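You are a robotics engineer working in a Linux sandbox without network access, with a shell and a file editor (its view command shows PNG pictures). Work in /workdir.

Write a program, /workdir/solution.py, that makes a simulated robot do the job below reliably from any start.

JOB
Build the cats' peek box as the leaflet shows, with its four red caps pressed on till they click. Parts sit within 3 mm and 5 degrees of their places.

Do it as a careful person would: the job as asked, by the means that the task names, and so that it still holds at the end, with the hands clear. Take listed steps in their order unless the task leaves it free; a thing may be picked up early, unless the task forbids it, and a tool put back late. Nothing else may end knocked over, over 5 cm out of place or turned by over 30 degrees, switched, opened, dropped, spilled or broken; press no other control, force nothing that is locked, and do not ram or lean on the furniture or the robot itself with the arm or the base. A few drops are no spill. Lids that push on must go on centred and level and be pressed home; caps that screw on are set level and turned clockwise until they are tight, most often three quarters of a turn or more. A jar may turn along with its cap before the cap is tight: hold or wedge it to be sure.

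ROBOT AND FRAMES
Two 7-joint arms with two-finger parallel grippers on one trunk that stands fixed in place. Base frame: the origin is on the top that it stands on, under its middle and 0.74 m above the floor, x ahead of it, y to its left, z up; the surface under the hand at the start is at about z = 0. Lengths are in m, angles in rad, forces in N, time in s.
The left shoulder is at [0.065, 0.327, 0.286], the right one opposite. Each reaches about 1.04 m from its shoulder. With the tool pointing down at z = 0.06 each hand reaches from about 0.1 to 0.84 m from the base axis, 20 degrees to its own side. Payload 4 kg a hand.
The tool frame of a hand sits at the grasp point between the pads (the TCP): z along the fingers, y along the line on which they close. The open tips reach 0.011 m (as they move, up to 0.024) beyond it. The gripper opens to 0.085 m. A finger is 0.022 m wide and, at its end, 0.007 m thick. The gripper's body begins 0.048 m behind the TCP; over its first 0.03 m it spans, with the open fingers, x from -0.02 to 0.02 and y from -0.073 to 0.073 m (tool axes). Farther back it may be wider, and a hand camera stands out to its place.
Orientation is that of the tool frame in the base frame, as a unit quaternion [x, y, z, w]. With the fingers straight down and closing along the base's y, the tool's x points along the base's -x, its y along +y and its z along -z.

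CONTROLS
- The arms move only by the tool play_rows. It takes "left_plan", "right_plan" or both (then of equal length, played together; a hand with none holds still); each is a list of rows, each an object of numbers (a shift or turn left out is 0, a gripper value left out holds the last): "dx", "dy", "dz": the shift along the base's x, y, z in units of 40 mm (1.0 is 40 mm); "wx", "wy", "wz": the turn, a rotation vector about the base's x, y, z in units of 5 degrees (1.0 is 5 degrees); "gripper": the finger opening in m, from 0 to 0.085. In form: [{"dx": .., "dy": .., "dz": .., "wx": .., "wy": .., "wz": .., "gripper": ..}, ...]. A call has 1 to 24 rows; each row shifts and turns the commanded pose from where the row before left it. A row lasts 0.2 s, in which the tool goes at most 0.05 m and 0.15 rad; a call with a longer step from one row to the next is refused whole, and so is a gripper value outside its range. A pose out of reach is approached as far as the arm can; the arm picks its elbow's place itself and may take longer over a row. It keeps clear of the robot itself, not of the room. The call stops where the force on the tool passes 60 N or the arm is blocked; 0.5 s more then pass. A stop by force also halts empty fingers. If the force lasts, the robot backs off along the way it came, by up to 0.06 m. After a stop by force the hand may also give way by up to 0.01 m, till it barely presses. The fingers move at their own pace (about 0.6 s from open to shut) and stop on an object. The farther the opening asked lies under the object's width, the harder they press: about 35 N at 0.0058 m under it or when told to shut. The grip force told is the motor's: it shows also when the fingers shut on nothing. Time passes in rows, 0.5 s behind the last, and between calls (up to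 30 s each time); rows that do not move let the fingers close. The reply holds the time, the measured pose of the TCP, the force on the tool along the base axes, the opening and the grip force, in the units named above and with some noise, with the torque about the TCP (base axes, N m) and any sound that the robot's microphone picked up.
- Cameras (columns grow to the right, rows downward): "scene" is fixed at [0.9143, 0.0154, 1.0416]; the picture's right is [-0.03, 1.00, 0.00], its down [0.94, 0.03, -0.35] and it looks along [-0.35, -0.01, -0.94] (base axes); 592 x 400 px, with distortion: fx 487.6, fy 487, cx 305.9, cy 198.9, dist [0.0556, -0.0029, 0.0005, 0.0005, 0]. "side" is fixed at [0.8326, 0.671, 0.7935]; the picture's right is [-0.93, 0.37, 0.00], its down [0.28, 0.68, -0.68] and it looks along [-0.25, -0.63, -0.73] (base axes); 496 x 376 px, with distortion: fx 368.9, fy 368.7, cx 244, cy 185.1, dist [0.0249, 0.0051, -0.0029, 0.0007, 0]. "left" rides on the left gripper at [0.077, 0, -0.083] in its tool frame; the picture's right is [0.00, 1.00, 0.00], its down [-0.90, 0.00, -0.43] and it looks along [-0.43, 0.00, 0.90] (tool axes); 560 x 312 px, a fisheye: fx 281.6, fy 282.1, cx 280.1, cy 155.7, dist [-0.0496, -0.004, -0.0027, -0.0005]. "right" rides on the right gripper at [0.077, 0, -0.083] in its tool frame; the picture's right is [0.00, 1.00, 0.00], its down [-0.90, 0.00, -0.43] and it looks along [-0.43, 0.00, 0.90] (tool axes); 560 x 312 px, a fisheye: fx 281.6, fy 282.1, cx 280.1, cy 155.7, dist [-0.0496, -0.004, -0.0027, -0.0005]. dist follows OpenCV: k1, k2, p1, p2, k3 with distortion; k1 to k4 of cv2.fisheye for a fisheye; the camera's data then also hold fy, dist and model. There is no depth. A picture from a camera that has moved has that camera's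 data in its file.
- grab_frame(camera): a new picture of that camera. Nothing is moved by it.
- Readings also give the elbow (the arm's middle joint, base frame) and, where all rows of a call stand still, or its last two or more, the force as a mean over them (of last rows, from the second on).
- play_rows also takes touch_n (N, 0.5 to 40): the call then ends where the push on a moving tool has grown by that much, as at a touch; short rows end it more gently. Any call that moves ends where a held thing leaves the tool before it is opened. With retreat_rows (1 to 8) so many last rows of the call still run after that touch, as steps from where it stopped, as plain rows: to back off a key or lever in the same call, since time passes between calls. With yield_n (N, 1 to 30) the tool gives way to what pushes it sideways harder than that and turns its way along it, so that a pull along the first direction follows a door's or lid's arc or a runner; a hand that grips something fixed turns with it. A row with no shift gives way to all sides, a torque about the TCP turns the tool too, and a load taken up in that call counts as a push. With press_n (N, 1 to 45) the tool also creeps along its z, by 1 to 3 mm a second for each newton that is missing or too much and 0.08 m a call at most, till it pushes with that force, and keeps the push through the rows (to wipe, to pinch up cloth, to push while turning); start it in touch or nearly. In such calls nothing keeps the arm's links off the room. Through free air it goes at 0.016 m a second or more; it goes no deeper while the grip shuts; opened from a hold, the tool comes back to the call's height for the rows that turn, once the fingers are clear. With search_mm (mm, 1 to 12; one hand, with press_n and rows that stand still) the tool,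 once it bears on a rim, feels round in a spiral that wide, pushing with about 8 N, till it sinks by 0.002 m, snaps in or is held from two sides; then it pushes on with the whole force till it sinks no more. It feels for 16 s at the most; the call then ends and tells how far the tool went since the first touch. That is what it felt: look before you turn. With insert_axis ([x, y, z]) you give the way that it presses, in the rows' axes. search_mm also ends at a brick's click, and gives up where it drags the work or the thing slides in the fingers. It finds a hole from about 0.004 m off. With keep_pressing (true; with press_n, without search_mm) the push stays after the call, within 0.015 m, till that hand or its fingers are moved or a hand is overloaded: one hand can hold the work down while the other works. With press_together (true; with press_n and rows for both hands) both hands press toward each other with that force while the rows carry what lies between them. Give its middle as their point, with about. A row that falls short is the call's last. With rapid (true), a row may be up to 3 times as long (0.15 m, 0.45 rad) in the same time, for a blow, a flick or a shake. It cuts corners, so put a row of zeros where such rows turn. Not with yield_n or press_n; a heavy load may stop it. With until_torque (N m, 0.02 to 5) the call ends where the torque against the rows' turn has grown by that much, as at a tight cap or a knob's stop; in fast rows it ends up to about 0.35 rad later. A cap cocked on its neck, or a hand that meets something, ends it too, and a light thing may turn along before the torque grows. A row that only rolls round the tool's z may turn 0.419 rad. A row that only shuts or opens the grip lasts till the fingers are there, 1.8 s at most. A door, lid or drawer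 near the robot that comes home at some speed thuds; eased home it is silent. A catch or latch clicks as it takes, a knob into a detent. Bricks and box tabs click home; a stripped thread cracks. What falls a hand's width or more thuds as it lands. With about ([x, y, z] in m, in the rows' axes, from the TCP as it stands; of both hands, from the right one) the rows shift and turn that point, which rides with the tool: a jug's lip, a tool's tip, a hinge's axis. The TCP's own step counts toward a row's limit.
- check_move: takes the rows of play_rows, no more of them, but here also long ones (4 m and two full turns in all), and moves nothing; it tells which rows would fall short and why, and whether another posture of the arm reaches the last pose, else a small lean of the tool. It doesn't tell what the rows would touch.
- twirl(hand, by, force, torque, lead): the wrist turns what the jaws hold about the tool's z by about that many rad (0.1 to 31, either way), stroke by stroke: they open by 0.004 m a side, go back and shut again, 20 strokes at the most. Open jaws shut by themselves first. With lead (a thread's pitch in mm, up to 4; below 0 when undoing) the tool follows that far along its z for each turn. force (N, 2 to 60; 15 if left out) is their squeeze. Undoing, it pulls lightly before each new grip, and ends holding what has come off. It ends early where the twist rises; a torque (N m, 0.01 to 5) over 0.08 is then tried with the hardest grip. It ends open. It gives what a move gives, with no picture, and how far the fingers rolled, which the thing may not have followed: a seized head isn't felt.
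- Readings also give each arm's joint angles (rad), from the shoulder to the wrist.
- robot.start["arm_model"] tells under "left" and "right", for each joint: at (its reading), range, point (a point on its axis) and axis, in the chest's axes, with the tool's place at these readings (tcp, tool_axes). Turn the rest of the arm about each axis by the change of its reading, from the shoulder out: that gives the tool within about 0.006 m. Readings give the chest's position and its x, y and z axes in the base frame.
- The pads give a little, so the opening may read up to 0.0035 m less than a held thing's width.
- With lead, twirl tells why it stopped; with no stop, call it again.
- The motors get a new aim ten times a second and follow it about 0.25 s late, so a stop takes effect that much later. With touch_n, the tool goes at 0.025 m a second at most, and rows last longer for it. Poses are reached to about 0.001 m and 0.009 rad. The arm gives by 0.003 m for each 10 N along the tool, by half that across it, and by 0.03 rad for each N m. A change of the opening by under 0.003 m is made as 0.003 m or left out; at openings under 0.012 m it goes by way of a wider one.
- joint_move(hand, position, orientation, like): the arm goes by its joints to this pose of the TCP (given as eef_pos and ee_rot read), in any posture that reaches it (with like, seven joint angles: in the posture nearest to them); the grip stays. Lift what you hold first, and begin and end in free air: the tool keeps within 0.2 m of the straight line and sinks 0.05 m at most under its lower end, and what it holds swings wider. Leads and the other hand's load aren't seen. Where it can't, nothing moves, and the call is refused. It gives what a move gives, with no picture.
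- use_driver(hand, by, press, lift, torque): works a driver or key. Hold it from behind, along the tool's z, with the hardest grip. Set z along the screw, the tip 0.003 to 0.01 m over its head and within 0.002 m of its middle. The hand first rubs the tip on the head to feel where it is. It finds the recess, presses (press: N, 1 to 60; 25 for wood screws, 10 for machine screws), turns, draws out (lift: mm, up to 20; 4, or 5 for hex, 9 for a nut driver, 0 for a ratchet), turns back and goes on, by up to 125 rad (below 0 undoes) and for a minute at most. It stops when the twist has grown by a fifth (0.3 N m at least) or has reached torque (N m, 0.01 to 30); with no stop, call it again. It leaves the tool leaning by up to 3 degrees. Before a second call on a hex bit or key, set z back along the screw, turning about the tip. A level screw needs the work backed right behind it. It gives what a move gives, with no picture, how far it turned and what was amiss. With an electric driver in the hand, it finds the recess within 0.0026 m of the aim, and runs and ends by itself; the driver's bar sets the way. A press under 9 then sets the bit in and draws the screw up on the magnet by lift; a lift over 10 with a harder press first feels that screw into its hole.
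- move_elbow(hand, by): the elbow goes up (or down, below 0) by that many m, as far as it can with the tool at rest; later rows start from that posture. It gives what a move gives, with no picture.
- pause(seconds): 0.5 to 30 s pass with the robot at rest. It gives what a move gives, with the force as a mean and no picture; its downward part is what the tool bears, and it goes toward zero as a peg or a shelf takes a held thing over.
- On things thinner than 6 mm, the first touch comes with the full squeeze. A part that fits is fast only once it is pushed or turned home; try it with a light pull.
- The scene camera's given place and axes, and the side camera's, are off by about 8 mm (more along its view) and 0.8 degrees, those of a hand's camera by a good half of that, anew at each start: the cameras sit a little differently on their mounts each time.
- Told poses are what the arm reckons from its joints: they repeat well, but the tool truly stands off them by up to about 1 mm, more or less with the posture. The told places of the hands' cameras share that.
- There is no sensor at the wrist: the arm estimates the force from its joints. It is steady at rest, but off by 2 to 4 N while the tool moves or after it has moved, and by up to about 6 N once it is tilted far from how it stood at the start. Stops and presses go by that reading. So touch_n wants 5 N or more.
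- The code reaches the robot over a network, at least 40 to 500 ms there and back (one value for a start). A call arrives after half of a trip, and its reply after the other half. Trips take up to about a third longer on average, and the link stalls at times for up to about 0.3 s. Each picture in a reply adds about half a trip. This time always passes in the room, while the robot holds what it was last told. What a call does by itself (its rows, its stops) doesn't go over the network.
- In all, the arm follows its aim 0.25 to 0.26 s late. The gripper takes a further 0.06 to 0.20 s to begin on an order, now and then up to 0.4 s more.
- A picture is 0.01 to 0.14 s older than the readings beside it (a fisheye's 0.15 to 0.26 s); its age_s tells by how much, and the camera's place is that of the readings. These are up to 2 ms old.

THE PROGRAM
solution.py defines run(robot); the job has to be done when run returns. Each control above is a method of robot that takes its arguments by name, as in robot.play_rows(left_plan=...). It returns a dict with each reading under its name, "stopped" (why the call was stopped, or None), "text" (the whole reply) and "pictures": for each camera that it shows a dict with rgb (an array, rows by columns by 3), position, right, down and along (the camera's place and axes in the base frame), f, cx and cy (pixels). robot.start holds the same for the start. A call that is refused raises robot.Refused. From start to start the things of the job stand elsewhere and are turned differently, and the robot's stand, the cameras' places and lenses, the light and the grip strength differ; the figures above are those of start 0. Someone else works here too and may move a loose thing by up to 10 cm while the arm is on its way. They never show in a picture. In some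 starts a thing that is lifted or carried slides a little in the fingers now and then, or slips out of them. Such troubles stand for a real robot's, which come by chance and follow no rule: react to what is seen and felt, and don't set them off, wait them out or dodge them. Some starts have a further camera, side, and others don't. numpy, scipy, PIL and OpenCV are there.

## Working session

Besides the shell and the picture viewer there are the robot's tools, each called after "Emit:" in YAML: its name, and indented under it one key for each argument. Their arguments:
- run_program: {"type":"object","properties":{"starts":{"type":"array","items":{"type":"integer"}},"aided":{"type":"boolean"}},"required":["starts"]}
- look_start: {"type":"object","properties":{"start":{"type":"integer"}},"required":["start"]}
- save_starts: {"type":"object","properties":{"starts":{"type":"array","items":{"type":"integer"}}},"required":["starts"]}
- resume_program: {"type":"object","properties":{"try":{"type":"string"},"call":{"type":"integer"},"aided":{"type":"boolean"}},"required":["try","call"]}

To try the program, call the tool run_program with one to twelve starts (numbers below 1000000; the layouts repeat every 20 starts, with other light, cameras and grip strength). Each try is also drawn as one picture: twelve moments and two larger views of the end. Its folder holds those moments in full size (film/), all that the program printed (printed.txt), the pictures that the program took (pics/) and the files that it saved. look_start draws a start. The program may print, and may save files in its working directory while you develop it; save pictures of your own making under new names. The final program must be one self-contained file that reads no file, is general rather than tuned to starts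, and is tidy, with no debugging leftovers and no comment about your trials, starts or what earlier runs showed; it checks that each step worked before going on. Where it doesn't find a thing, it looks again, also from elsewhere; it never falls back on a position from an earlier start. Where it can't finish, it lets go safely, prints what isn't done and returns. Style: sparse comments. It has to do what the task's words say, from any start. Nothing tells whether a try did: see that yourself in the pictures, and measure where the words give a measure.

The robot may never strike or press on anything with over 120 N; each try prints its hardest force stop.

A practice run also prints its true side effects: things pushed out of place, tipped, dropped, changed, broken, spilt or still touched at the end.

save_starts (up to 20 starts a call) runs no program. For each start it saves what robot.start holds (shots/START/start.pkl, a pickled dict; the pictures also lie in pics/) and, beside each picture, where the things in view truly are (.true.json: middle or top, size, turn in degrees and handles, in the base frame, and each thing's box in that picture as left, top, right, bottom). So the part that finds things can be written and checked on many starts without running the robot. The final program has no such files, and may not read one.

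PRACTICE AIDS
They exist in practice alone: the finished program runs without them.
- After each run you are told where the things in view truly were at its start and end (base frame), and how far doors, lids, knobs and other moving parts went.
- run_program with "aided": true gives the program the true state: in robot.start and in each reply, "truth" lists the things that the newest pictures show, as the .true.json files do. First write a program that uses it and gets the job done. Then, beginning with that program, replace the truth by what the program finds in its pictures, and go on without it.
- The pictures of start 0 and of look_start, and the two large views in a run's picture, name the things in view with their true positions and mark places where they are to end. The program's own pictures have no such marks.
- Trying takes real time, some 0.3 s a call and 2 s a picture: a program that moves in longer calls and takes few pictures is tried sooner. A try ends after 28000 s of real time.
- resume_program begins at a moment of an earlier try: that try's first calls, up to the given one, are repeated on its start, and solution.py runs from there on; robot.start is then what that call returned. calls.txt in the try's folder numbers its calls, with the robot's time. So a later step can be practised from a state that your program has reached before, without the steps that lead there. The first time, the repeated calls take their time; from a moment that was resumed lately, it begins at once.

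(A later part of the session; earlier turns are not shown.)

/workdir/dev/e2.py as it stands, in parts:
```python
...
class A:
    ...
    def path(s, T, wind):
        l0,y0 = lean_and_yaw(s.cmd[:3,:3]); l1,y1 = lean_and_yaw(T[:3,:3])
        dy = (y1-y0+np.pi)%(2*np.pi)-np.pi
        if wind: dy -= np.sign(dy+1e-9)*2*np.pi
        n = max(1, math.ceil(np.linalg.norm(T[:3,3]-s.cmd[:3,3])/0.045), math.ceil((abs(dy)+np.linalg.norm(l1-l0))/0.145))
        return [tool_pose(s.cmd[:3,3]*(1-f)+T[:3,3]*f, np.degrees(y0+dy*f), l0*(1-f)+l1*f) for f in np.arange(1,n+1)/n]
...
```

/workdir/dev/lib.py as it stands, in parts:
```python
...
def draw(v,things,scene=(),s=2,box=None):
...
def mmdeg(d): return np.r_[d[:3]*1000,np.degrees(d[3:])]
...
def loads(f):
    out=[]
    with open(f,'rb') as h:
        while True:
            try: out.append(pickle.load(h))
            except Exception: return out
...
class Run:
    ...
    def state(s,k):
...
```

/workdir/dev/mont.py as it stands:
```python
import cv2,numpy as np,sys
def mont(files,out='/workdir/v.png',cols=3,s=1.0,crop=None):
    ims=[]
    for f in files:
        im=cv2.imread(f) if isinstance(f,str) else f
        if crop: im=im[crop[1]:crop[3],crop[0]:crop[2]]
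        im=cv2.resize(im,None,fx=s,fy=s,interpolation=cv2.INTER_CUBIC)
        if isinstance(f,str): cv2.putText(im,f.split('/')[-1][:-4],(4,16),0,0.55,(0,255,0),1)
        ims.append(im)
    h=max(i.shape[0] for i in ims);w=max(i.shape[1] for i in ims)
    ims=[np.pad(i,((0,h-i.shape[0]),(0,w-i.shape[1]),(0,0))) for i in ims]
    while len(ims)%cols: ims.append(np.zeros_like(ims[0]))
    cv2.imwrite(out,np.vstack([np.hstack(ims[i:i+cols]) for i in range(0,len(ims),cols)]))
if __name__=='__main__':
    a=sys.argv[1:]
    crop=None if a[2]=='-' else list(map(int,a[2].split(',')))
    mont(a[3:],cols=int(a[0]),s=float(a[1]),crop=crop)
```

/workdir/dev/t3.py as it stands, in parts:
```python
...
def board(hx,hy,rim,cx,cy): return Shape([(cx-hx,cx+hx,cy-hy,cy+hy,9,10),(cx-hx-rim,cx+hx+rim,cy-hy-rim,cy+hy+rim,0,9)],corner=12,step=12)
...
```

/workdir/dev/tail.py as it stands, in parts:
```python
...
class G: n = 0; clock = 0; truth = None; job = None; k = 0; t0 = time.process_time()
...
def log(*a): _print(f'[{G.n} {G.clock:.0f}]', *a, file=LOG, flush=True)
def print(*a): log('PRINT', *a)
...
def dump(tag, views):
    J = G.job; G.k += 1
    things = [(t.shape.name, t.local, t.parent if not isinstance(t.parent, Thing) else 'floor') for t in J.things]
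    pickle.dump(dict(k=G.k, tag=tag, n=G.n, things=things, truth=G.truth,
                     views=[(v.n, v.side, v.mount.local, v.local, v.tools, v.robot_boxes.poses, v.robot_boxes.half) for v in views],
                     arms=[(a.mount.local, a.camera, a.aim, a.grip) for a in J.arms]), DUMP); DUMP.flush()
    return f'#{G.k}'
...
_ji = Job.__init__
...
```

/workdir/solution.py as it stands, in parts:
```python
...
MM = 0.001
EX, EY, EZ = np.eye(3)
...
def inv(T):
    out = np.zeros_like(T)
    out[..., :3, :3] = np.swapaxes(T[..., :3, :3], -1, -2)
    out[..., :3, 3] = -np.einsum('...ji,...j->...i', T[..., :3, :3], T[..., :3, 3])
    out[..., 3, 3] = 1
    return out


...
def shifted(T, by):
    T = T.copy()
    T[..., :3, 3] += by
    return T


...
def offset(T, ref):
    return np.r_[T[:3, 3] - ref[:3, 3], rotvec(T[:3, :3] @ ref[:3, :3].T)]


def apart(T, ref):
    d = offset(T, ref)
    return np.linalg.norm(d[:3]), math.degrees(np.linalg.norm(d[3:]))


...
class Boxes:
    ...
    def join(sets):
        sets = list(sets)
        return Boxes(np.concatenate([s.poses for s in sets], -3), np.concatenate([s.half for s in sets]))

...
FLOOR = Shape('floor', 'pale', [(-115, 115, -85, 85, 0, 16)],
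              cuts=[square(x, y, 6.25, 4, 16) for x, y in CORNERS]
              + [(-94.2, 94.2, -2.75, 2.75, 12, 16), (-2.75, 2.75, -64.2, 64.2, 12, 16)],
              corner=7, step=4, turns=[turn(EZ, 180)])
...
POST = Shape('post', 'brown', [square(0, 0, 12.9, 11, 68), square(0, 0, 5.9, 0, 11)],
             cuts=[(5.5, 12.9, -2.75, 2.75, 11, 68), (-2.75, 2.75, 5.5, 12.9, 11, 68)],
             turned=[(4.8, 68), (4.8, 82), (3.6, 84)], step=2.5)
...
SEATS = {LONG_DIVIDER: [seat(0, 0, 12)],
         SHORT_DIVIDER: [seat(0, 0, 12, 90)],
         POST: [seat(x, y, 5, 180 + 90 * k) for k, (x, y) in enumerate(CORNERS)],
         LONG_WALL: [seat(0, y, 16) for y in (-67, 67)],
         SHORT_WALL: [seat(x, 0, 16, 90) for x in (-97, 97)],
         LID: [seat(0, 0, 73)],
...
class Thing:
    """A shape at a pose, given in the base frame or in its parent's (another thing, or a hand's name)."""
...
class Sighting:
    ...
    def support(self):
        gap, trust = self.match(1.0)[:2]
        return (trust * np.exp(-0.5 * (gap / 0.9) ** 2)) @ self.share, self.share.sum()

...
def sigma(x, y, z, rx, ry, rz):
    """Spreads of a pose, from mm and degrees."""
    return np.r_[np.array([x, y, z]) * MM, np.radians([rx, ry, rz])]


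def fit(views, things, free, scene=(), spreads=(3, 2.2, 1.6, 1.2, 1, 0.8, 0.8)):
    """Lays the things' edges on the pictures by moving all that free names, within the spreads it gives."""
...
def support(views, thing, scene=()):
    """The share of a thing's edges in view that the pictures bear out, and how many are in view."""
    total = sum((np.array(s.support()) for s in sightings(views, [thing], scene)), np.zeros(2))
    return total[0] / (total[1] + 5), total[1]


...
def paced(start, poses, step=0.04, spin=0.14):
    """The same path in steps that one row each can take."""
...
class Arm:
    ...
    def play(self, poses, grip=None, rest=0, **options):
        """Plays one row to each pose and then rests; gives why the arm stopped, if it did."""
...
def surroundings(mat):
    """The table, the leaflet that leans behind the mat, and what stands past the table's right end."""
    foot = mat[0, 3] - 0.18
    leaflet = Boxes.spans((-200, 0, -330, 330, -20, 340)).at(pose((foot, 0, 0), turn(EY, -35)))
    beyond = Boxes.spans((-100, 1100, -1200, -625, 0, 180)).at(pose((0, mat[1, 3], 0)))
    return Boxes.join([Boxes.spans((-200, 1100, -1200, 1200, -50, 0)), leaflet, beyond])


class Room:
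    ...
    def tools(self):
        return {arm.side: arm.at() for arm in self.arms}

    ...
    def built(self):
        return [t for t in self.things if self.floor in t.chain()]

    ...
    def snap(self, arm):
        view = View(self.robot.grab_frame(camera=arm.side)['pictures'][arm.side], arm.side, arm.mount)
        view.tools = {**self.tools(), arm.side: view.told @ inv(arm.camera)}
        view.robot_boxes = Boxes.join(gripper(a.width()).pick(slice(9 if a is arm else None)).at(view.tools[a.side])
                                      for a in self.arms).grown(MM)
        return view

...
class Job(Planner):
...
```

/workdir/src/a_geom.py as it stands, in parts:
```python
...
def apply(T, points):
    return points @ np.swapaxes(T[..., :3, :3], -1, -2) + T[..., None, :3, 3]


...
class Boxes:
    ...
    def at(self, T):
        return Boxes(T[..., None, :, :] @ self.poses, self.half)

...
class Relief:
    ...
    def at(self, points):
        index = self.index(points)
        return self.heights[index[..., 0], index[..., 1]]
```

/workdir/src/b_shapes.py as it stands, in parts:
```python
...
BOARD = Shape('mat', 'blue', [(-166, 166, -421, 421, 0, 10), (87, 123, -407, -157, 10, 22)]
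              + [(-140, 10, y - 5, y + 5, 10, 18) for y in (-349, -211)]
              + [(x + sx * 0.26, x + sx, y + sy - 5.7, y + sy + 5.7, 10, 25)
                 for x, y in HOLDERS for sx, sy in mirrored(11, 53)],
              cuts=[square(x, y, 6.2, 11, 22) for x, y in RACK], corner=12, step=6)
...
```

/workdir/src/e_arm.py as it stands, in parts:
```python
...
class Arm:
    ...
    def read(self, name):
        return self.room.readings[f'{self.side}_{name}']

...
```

View /workdir/v.png

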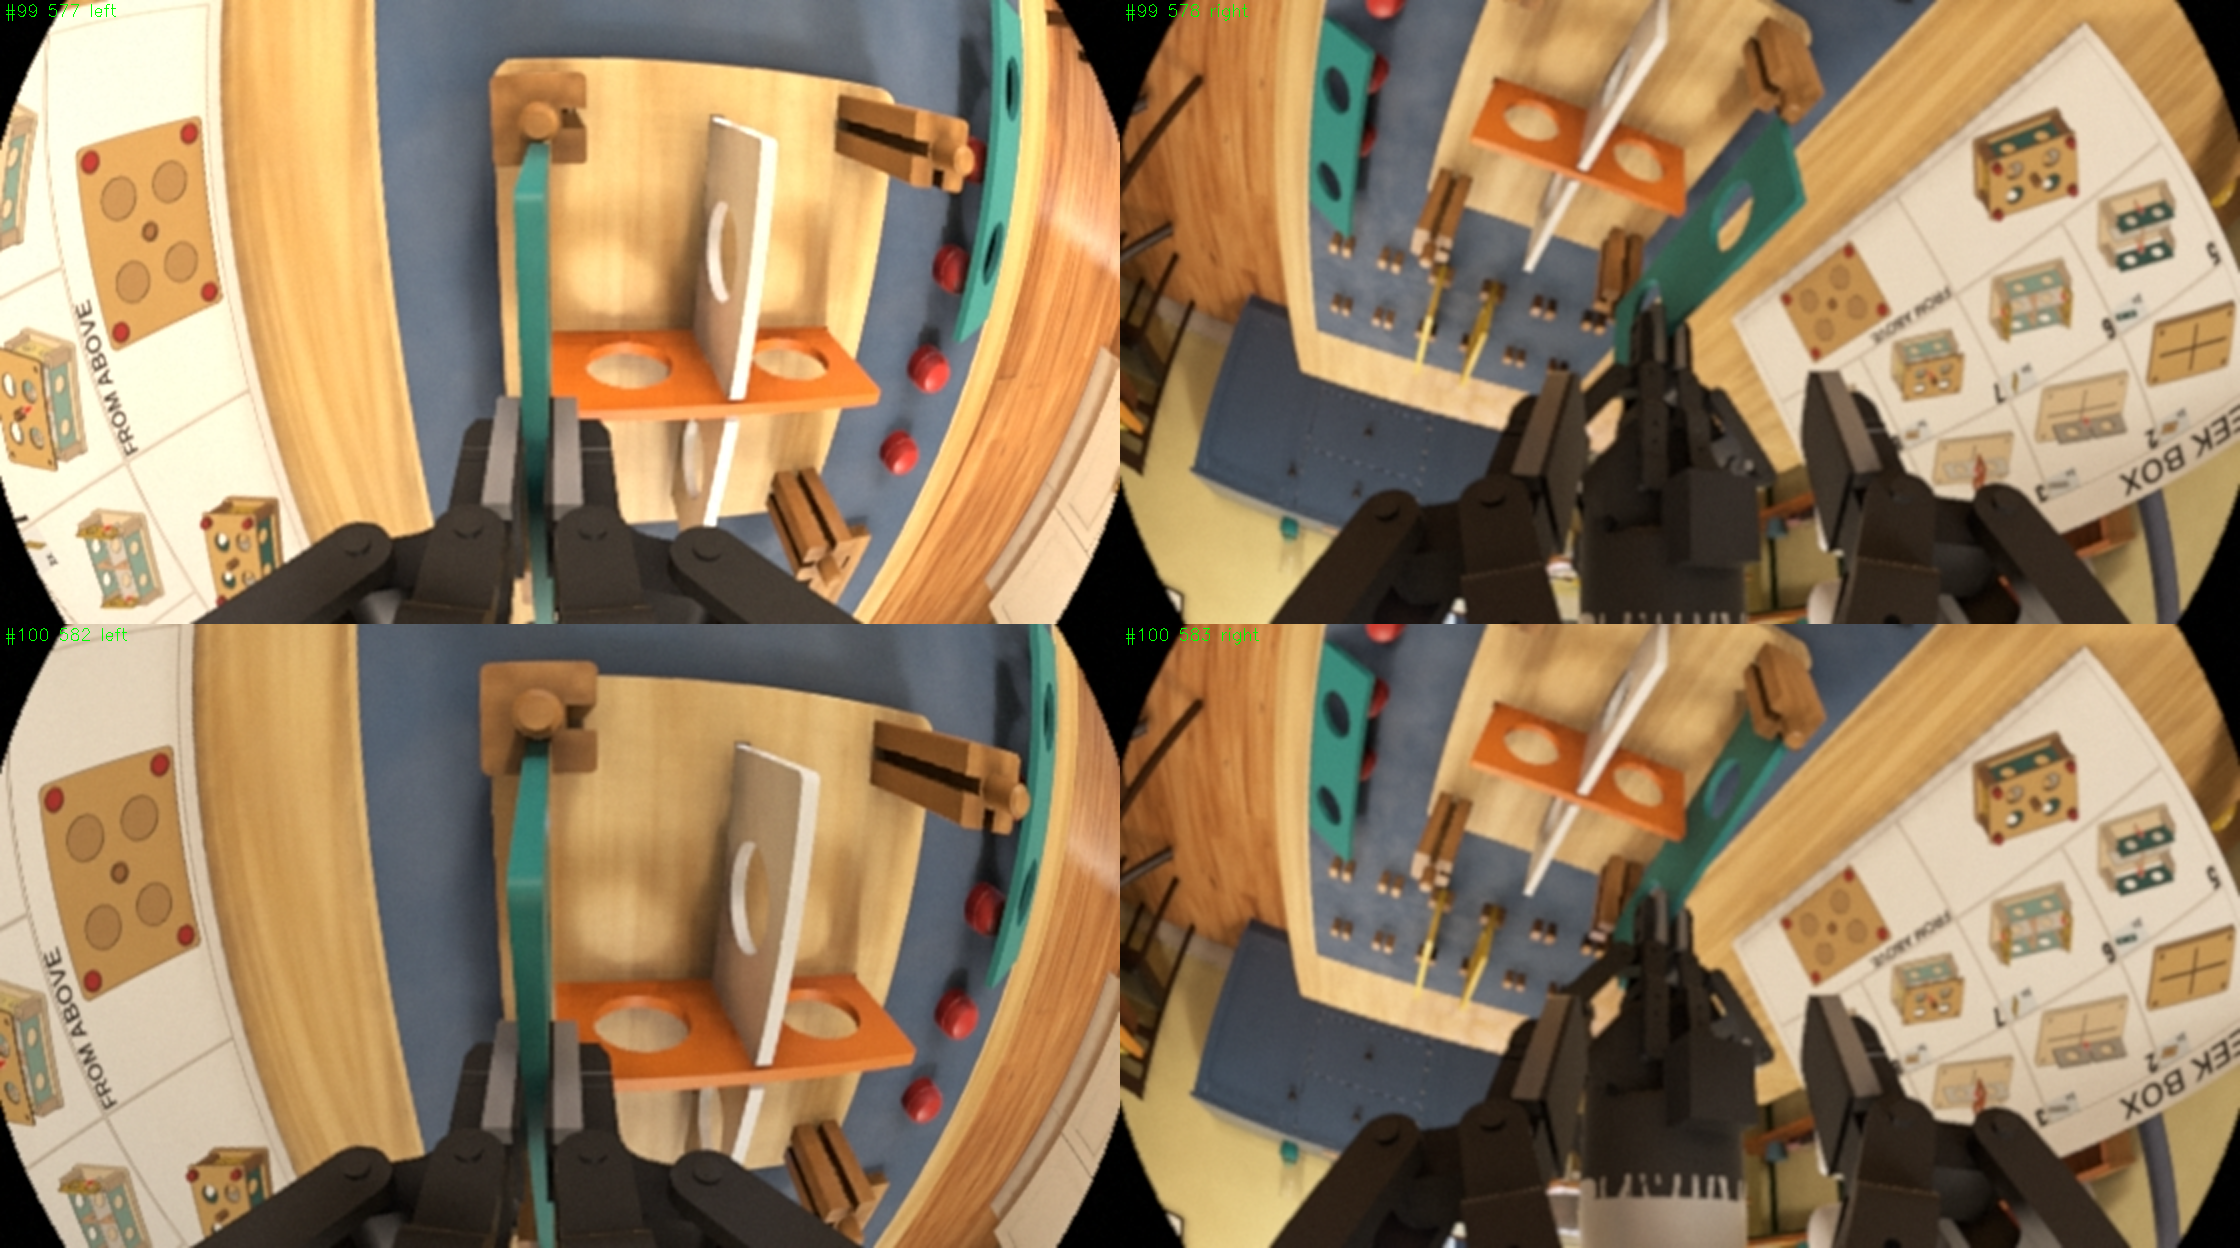

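```bash
cd /workdir && cat > t.py <<'EOF'
exec(open('/workdir/dev/lib.py').read())
R=Run('012'); ims=[]
for k in (99,100,101):
    views,things=R.state(k); floor=things[0]
    for v in views:
        for raw in (1,0):
            c=apply(floor.at(),np.array([[0.097,-0.067,0.073]]))[0]; c2=apply(floor.at(),np.array([[-0.097,-0.067,0.073]]))[0]
            c=min((c,c2),key=lambda c:c[1])
            ims.append(draw(v,[] if raw else [t for t in things if t.shape is not BOARD],things,5,(c,90,90)))
mont(ims,cols=4)
EOF
python3 t.py
```

```text
(no output)
```

View /workdir/v.png

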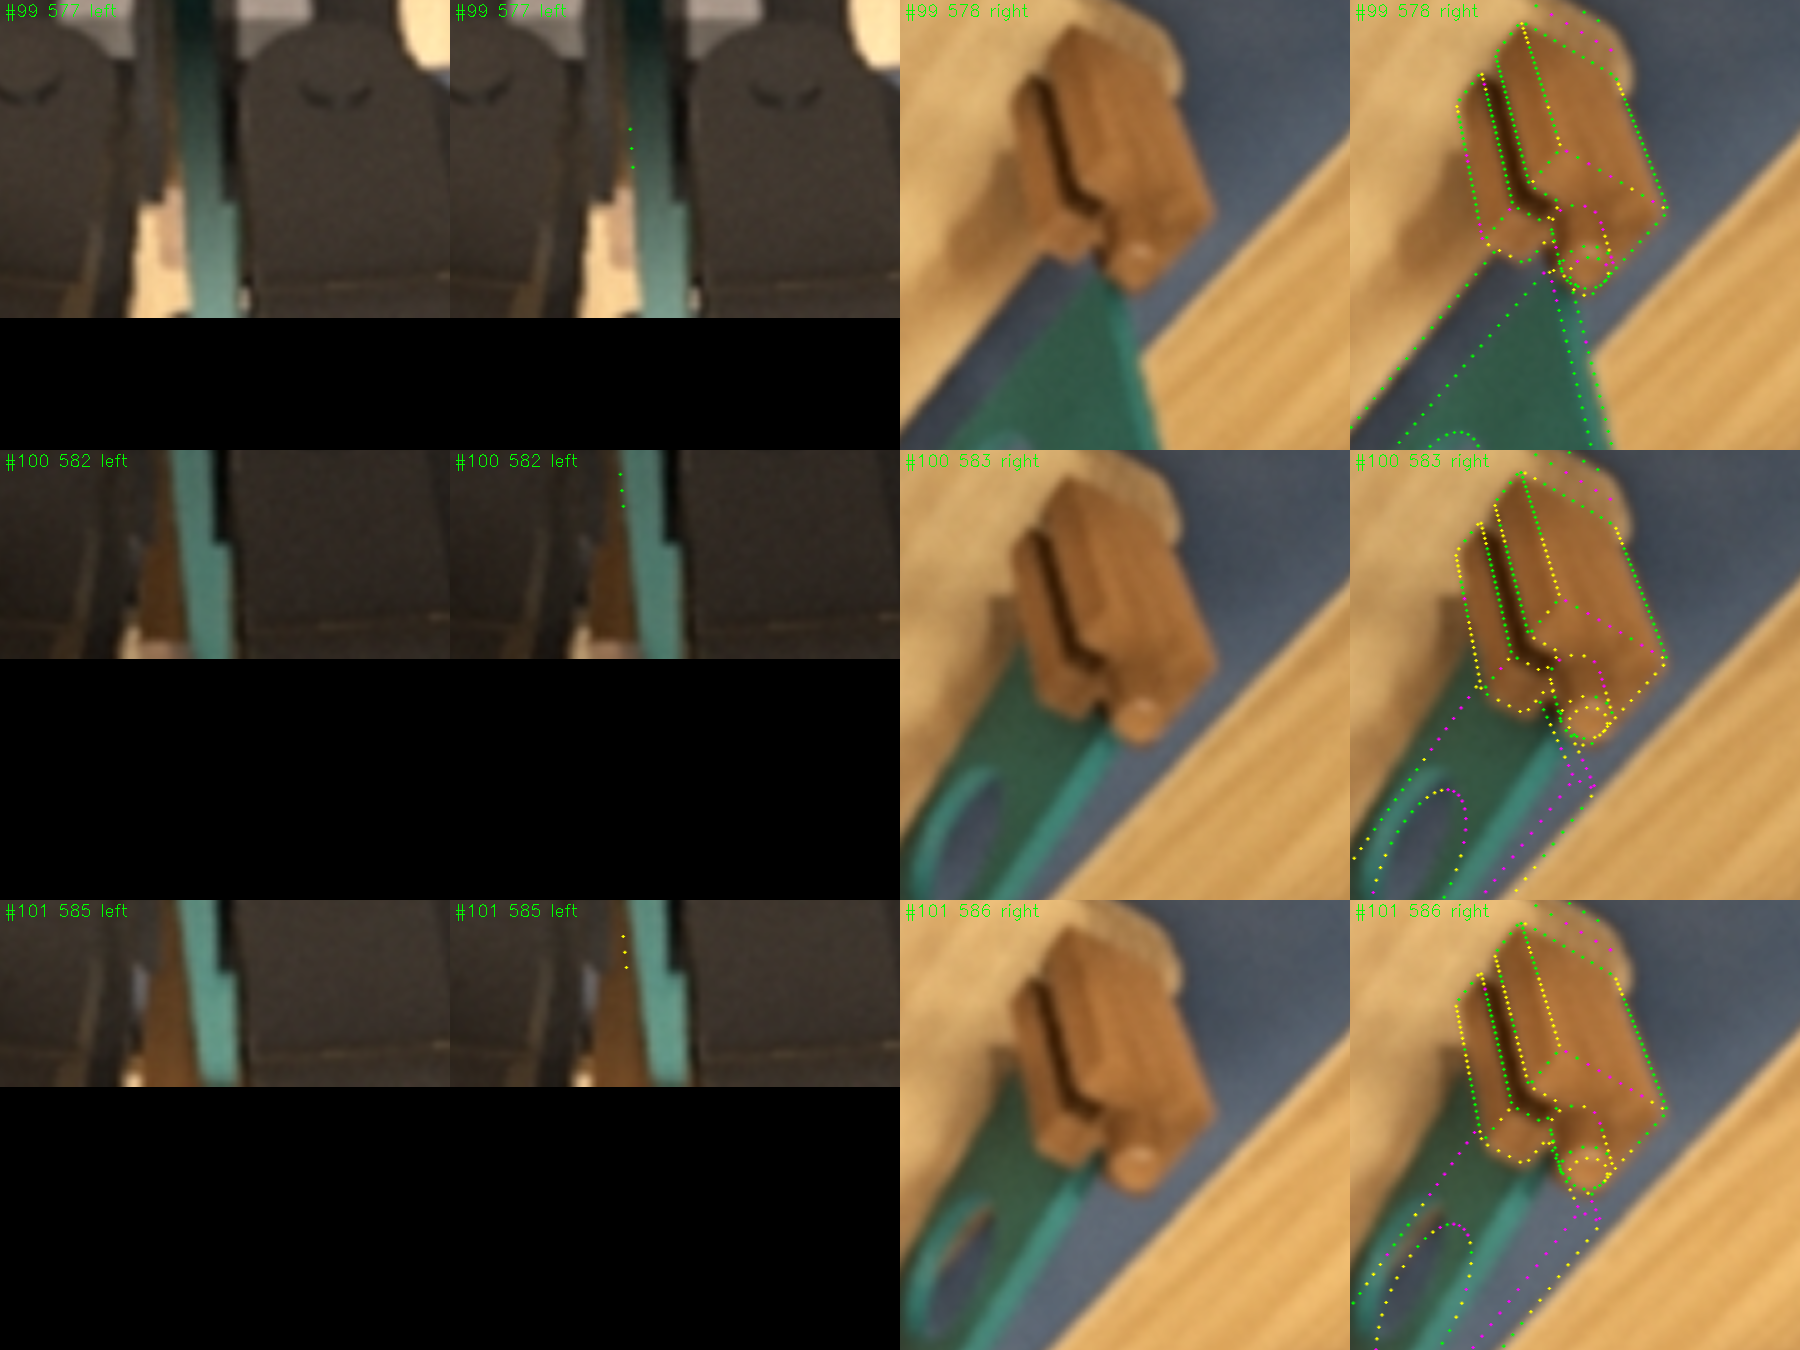

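```bash
cd /workdir && sed -i 's/c=min((c,c2)/c=max((c,c2)/; s/for k in (99,100,101)/for k in (98,99,100)/; s/for v in views:/for v in views[:1]:/; s/things,5,(c,90,90)/things,8,(c,70,70)/; s/cols=4/cols=2/' t.py && python3 t.py
```

```text
(no output)
```

View /workdir/v.png

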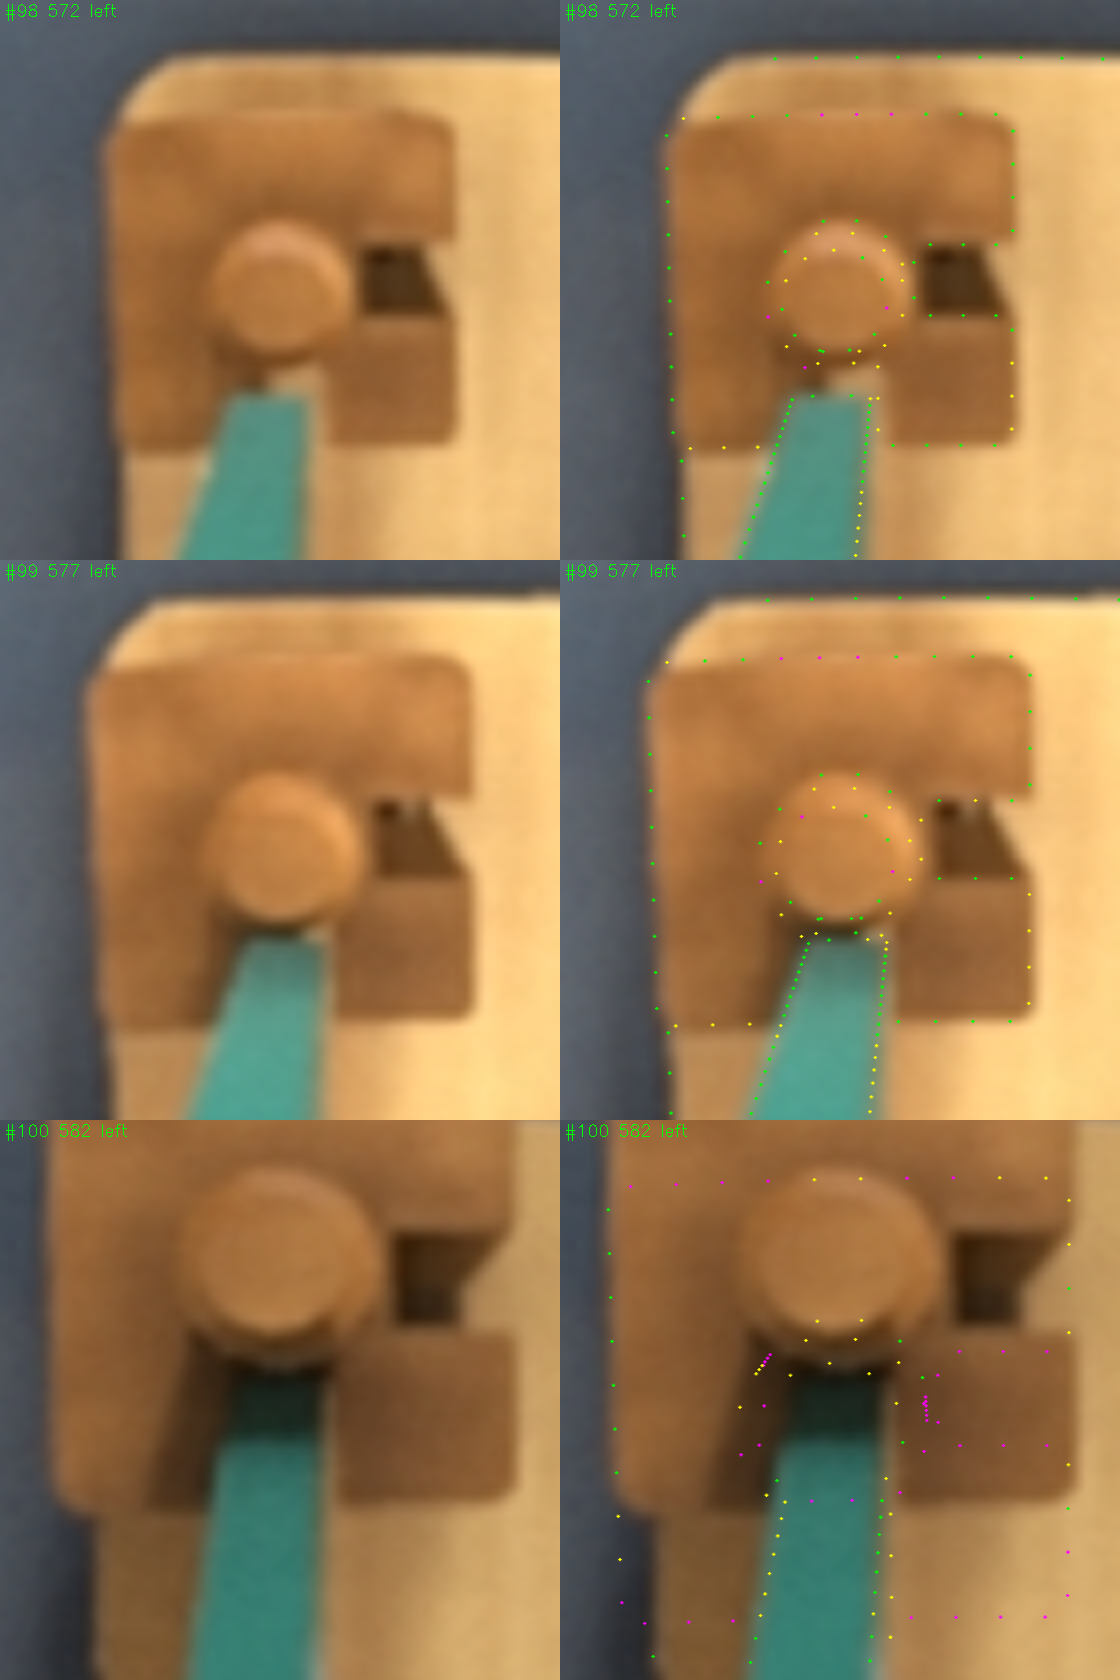

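```bash
cd /workdir && cat > dev/resume.py <<'EOF'
# resume.py RUN k [experiment.py] : builds a solution.py that restores dump k of RUN (resume at the last moving call before it)
import base64,zlib
exec(open('/workdir/dev/lib.py').read())
R=Run(sys.argv[1]); d=R.D[int(sys.argv[2])]
n=max(m for m in R.R if m<=d['n'] and R.R[m][0] not in('grab_frame','check_move'))
start={k:v for k,v in R.R[0][1].items() if k not in('truth','text')}
if 'origin' in d: start=d['origin']
blob=base64.b85encode(zlib.compress(pickle.dumps((start,{k:v for k,v in d.items() if k not in('views','truth','origin')})))).decode()
src=''.join(open(f).read() for f in sorted(glob.glob('/workdir/src/*.py')))+open('/workdir/dev/tail.py').read()
src+=f'''
import base64,zlib
ORIGIN,STATE=pickle.loads(zlib.decompress(base64.b85decode({blob!r})))
def _restored(s,r):
    G.job=s; now=r.start; G.origin=ORIGIN
    r.start={{**ORIGIN,'pictures':{{c:{{**p,'rgb':np.zeros((4,4,3))}} for c,p in ORIGIN['pictures'].items()}}}}
    _ji(s,r); s.readings=now
    names={{x.name:x for x in (FLOOR,BOARD,*SEATS)}}
    s.things=[Thing(names[n],T,p) for n,T,p in STATE['things']]
    s.floor=next(t for t in s.things if t.shape is FLOOR); s.board=next(t for t in s.things if t.shape is BOARD); s.limits=surroundings(s.board.local)
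    for t in s.things:
        if t.parent=='floor': t.parent=s.floor
    for a,(m,c,aim,grip) in zip(s.arms,STATE['arms']):
        a.mount.local,a.camera,a.aim,a.grip=m,c,aim,grip
        a.held=next((t for t in s.things if t.parent==a.side),None)
        if a.held: G.nominal=a.held.local
    for k,v in STATE.get('extra',{{}}).items(): setattr(s,k,v)
Job.__init__=_restored
Job.survey=lambda s: None
'''
if len(sys.argv)>3: src+=open(sys.argv[3]).read()
open('/workdir/solution.py','w').write(src); compile(src,'s','exec')
print('resume',os.path.basename(R.dir),'call',n+R.D[int(sys.argv[2])].get('base',0))
EOF
cat > dev/x1.py <<'EOF'
def experiment(J):
    arm=J.arms[0]; w=J.arms[1]; part=arm.held
    seat=min((s@a for s in SEATS[part.shape] for a in part.shape.alike),key=lambda s:(lambda d:d[0]+d[1])(apart(J.floor.at()@s,part.at(J.tools())))); G.seat=seat
    posts=[t for t in J.things if t.shape is POST and abs(t.local[1,3]-seat[1,3])<.01]
    def meas(tag):
        views=[J.snap(arm),J.snap(w)]
        free={views[1]:sigma(1.5,1.5,1.5,.25,.25,.25),part:sigma(3,.5,4,.4,3,.4),J.floor:sigma(1,1,.5,.1,.1,.3),**{p:sigma(.4,.4,.2,.5,.5,1.5) for p in posts}}
        fit(views,[part]+J.built(),free,J.things,(5,4,3,2.2,1.6,1.2,1,.8,.8))
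        T=part.at(J.tools()); out=[]
        for p in posts:
            e=apply(T,np.array([[.0905,0,.057],[-.0905,0,.057],[.0905,0,0],[-.0905,0,0]])); top=apply(p.at(),np.array([[0,0,.068]]))[0]
            e=e[np.argsort(e[:,2])[:2]]; e=e[np.linalg.norm(e-top,axis=1).argmin()]; out.append((e-top)*1000)
        log(tag,'ends(x across,y,z)',*out,'sup',round(support(views,part,J.things)[0],2),'inhand',mmdeg(offset(part.local,G.nominal)),dump(tag,views))
    def goal(h,d): return shifted(J.floor.at()@seat,np.r_[d,0]*MM+h*EZ)@inv(part.local)
    for d in [(0,0),(0,0),(.5,0),(-.5,0),(1,0),(-1,0),(0,0),(1.5,0),(-1.5,0),(0,1),(0,-1),(0,0),(2,0),(-2,0)]:
        meas('start')
        for h in (.0625,.0595):
            arm.aim=arm.at(); arm.play(paced(arm.aim,[goal(h,d)],.003),rest=2,touch_n=6)
        meas(f'above {d}')
        arm.play(paced(arm.aim,[shifted(arm.aim,-.007*EZ)],.002),rest=2,touch_n=6)
        meas('   down')
        arm.play(paced(arm.aim,[shifted(arm.aim,.013*EZ)],.004),rest=2)
def _run(robot): experiment(Job(robot))
EOF
python3 dev/resume.py 012 99 dev/x1.py
```

```text
resume 012_start200 call 576
```

Emit:
resume_program:
  try: "012_start200"
  call: 576

```text
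start 200: the program ran to its end; ended at 1274 s after 140 calls; force stops 0; side effects: peek long is still touched; picture: runs/013_start200/film.png
truly, at the start (base frame, m): corner post middle [0.635, -0.305, 0.053], turned -180.0 degrees; corner post middle [0.635, -0.239, 0.053], turned 90.0 degrees; corner post middle [0.612, -0.367, 0.042], turned -70.0 degrees; corner post middle [0.635, -0.107, 0.053], turned -180.0 degrees; long wall middle [0.455, 0.355, 0.038], turned 90.0 degrees; short wall middle [0.555, 0.355, 0.039], turned 90.0 degrees; long wall middle [0.405, 0.355, 0.038], turned 90.0 degrees; short wall middle [0.505, 0.355, 0.039], turned 90.0 degrees; long divider middle [0.655, 0.355, 0.04], turned 90.0 degrees; short divider middle [0.605, 0.355, 0.041], turned 90.0 degrees; peek box lid middle [0.465, -0.205, 0.033], turned 90.0 degrees; post cap middle [0.648, -0.01, 0.02], turned 90.0 degrees; post cap middle [0.648, 0.05, 0.02], turned 90.0 degrees; post cap middle [0.648, 0.11, 0.02], turned 90.0 degrees; post cap middle [0.648, 0.17, 0.02], turned 90.0 degrees; peek box floor middle [0.5, 0.08, 0.018], turned 90.0 degrees
truly, at the end (base frame, m): corner post middle [0.433, -0.017, 0.057], turned 0.0 degrees; corner post middle [0.433, 0.177, 0.057], turned -90.0 degrees; corner post middle [0.567, 0.177, 0.057], turned -180.0 degrees; corner post middle [0.567, -0.016, 0.057], turned 91.0 degrees; long wall middle [0.431, 0.08, 0.126], turned -90.0 degrees; short wall middle [0.555, 0.355, 0.039], turned 90.0 degrees; long wall middle [0.667, 0.169, 0.025], turned -90.0 degrees; short wall middle [0.505, 0.355, 0.039], turned 90.0 degrees; long divider middle [0.5, 0.08, 0.052], turned 90.0 degrees; short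 divider middle [0.501, 0.08, 0.053], turned -180.0 degrees; peek box lid middle [0.465, -0.205, 0.033], turned 90.0 degrees; post cap middle [0.648, -0.01, 0.02], turned 90.0 degrees; post cap middle [0.648, 0.05, 0.02], turned 90.0 degrees; post cap middle [0.648, 0.11, 0.02], turned 90.0 degrees; post cap middle [0.648, 0.17, 0.02], turned 90.0 degrees; peek box floor middle [0.5, 0.08, 0.018], turned 90.0 degrees
```

```bash
cd /workdir; cut -c1-200 runs/013_start200/log.txt; ls runs/013_start200/pics | wc -l; head -3 runs/013_start200/calls.txt; tail -1 runs/013_start200/calls.txt
```

```text
[2 0] start ends(x across,y,z) [ 0.06 -5.49  8.59] [0.01 7.14 7.98] sup 0.72 inhand [ 0.31 -0.05  0.37 -0.01  0.14  0.04] #1
[6 1147] above (0, 0) ends(x across,y,z) [-0.38 -5.73  1.76] [-0.61  6.76  1.84] sup 0.69 inhand [ 0.47 -0.16  0.83 -0.07  0.31  0.11] #2
[9 1150]    down ends(x across,y,z) [-0.58 -5.37 -1.91] [-0.37  7.66 -7.62] sup 0.69 inhand [-0.09 -0.16  1.99  0.06  1.85  0.04] #3
[12 1153] start ends(x across,y,z) [ 0.24 -4.63 10.24] [0.04 7.59 4.8 ] sup 0.72 inhand [-0.24 -0.15  1.04  0.22  2.12  0.14] #4
[16 1157] above (0, 0) ends(x across,y,z) [ 0.24 -6.13  1.54] [0.13 5.98 2.82] sup 0.71 inhand [-0.28 -0.15  1.09  0.18  2.09  0.15] #5
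[19 1160]    down ends(x across,y,z) [ 0.09 -6.85 -6.  ] [ 0.27  5.46 -3.68] sup 0.7 inhand [-0.39 -0.11  1.23  0.09  1.8   0.06] #6
[22 1162] start ends(x across,y,z) [-0.4  -6.57  7.33] [-0.45  5.65  8.78] sup 0.71 inhand [-0.03 -0.1   1.11  0.09  2.1   0.13] #7
[26 1166] above (0.5, 0) ends(x across,y,z) [ 0.63 -5.73  2.83] [0.43 6.47 1.76] sup 0.72 inhand [-0.05 -0.17  0.9   0.03  2.17  0.18] #8
[27 1169]     play_rows stopped in row 5 (left hand): touch
[29 1169]    down ends(x across,y,z) [ 0.39 -4.92  0.78] [ 0.28  7.41 -5.05] sup 0.71 inhand [-0.32 -0.17  1.93  0.36  3.44  0.15] #9
[32 1172] start ends(x across,y,z) [-0.25 -5.07 13.24] [-0.1   7.29  8.58] sup 0.74 inhand [-0.52 -0.06  1.83  0.34  3.07  0.07] #10
[36 1176] above (-0.5, 0) ends(x across,y,z) [-0.39 -6.12  2.48] [-0.3   6.12  2.57] sup 0.72 inhand [-0.36 -0.1   1.33  0.35  3.21  0.15] #11
[39 1178]    down ends(x across,y,z) [-0.17 -6.44 -5.65] [ 0.09  5.48 -3.22] sup 0.72 inhand [-0.95 -0.15  2.25  0.17  2.62  0.05] #12
[42 1181] start ends(x across,y,z) [-0.73 -6.24  7.11] [-0.07  5.84  9.6 ] sup 0.73 inhand [-0.73 -0.05  1.31  0.26  2.64  0.06] #13
[46 1185] above (1, 0) ends(x across,y,z) [ 0.4  -5.75  2.09] [0.87 6.39 1.4 ] sup 0.74 inhand [-0.49 -0.15  1.39  0.12  3.    0.17] #14
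[49 1188]    down ends(x across,y,z) [ 0.41 -5.9  -5.2 ] [ 0.8   6.58 -5.55] sup 0.71 inhand [-0.68 -0.2   1.81  0.05  2.88  0.16] #15
[52 1191] start ends(x across,y,z) [ 0.07 -5.09  8.14] [0.62 7.07 7.54] sup 0.73 inhand [-0.46 -0.14  1.32  0.16  2.99  0.17] #16
[56 1195] above (-1, 0) ends(x across,y,z) [-2.09 -6.18  1.54] [-1.59  6.01  2.17] sup 0.71 inhand [-0.61 -0.16  1.88  0.08  3.02  0.14] #17
[57 1197]     play_rows stopped in row 3 (left hand): touch
[59 1197]    down ends(x across,y,z) [-2.   -6.28  0.87] [-1.4   5.9   1.16] sup 0.75 inhand [-0.59 -0.15  1.71  0.3   3.12  0.16] #18
[62 1200] start ends(x across,y,z) [-2.03 -6.59 13.85] [-1.21  5.65 14.97] sup 0.75 inhand [-0.67  0.    1.4   0.36  2.87  0.05] #19
[66 1204] above (0, 0) ends(x across,y,z) [-0.34 -6.05  2.11] [0.17 6.18 1.2 ] sup 0.71 inhand [-0.35 -0.16  1.98  0.27  3.28  0.15] #20
[69 1207]    down ends(x across,y,z) [-0.38 -6.3  -5.62] [ 0.44  6.08 -5.85] sup 0.69 inhand [-0.75 -0.11  2.16  0.13  3.08  0.07] #21
[72 1209] start ends(x across,y,z) [ 0.12 -5.7   7.98] [0.85 6.48 7.63] sup 0.74 inhand [-0.57 -0.09  1.84  0.14  3.12  0.1 ] #22
[76 1213] above (1.5, 0) ends(x across,y,z) [ 1.24 -6.5   1.96] [1.72 5.82 3.31] sup 0.72 inhand [-0.5  -0.12  1.71  0.06  3.25  0.13] #23
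[79 1216]    down ends(x across,y,z) [ 0.52 -7.31 -6.13] [ 1.32  5.22 -3.14] sup 0.71 inhand [-0.72 -0.19  1.48  0.04  2.69  0.17] #24
[82 1219] start ends(x across,y,z) [ 1.4  -6.39  7.72] [1.54 6.03 9.51] sup 0.73 inhand [-0.44 -0.18  1.42  0.13  3.19  0.21] #25
[86 1222] above (-1.5, 0) ends(x across,y,z) [-1.69 -6.06  1.5 ] [-1.15  6.43  3.05] sup 0.73 inhand [-0.38 -0.08  1.15  0.06  3.19  0.13] #26
[87 1225]     play_rows stopped in row 4 (left hand): touch
[89 1225]    down ends(x across,y,z) [-1.63 -6.05  0.44] [-0.29  6.32 -0.9 ] sup 0.73 inhand [-0.57 -0.15  2.09  0.17  3.97  0.11] #27
[92 1228] start ends(x across,y,z) [-2.05 -5.56 13.75] [-0.97  6.77 12.99] sup 0.75 inhand [-0.75 -0.06  2.15  0.28  3.85  0.06] #28
[96 1232] above (0, 1) ends(x across,y,z) [-0.21 -5.47  1.64] [0.94 6.79 3.25] sup 0.73 inhand [-0.65 -0.03  1.67  0.28  3.78  0.06] #29
[99 1234]    down ends(x across,y,z) [ 0.24 -5.98 -2.08] [ 0.98  7.62 -5.56] sup 0.72 inhand [-1.01 -0.06  2.45  0.38  5.05  0.04] #30
[102 1237] start ends(x across,y,z) [ 0.16 -5.52  9.15] [1.15 7.73 6.54] sup 0.73 inhand [-0.92  0.01  2.35  0.3   5.02  0.02] #31
[106 1241] above (0, -1) ends(x across,y,z) [-0.16 -7.32  3.23] [0.34 5.84 1.95] sup 0.71 inhand [-0.8  -0.1   2.53  0.3   5.55  0.16] #32
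[109 1243]    down ends(x across,y,z) [-0.21 -7.67 -5.33] [ 0.76  5.13 -4.99] sup 0.69 inhand [-1.09 -0.18  2.48  0.23  5.06  0.15] #33
[112 1246] start ends(x across,y,z) [ 0.   -7.27  9.36] [1.03 5.45 8.37] sup 0.72 inhand [-1.54  0.08  1.78  0.25  5.48  0.02] #34
[116 1250] above (0, 0) ends(x across,y,z) [ 0.63 -6.14  2.01] [1.47 6.51 2.92] sup 0.69 inhand [-1.46 -0.01  1.74  0.15  5.47  0.09] #35
[119 1253]    down ends(x across,y,z) [ 0.35 -6.63 -5.05] [ 1.23  5.9  -3.89] sup 0.66 inhand [-1.6   0.03  1.62  0.13  5.39  0.06] #36
[122 1255] start ends(x across,y,z) [ 0.18 -6.39  8.01] [1.33 6.13 9.48] sup 0.72 inhand [-1.69  0.09  1.62  0.21  5.29  0.  ] #37
[126 1259] above (2, 0) ends(x across,y,z) [ 1.73 -6.37  1.64] [2.45 6.13 2.63] sup 0.7 inhand [-1.53 -0.02  2.13  0.03  5.43  0.09] #38
[127 1262]     play_rows stopped in row 4 (left hand): touch
[129 1262]    down ends(x across,y,z) [ 1.81 -6.08  1.34] [2.37 6.46 1.35] sup 0.7 inhand [-1.61 -0.05  1.97  0.17  5.74  0.12] #39
[132 1264] start ends(x across,y,z) [ 1.21 -5.45 13.62] [ 1.78  7.1  13.79] sup 0.72 inhand [-0.96 -0.11  2.79  0.25  5.66  0.13] #40
[136 1268] above (-2, 0) ends(x across,y,z) [-2.69 -6.02  1.98] [-2.16  6.48  3.14] sup 0.73 inhand [-0.78 -0.05  2.48  0.13  5.86  0.14] #41
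[137 1271]     play_rows stopped in row 4 (left hand): touch
[139 1271]    down ends(x across,y,z) [-2.86 -6.55  1.07] [-2.37  6.04  0.5 ] sup 0.76 inhand [-0.73 -0.04  2.53  0.62  6.38  0.11] #42
[140 1274] END cpu 12 MB 107
168
1 0.8 s play_rows
2 4.7 s joint_move
3 6.0 s play_rows
716 1273.7 s play_rows
```

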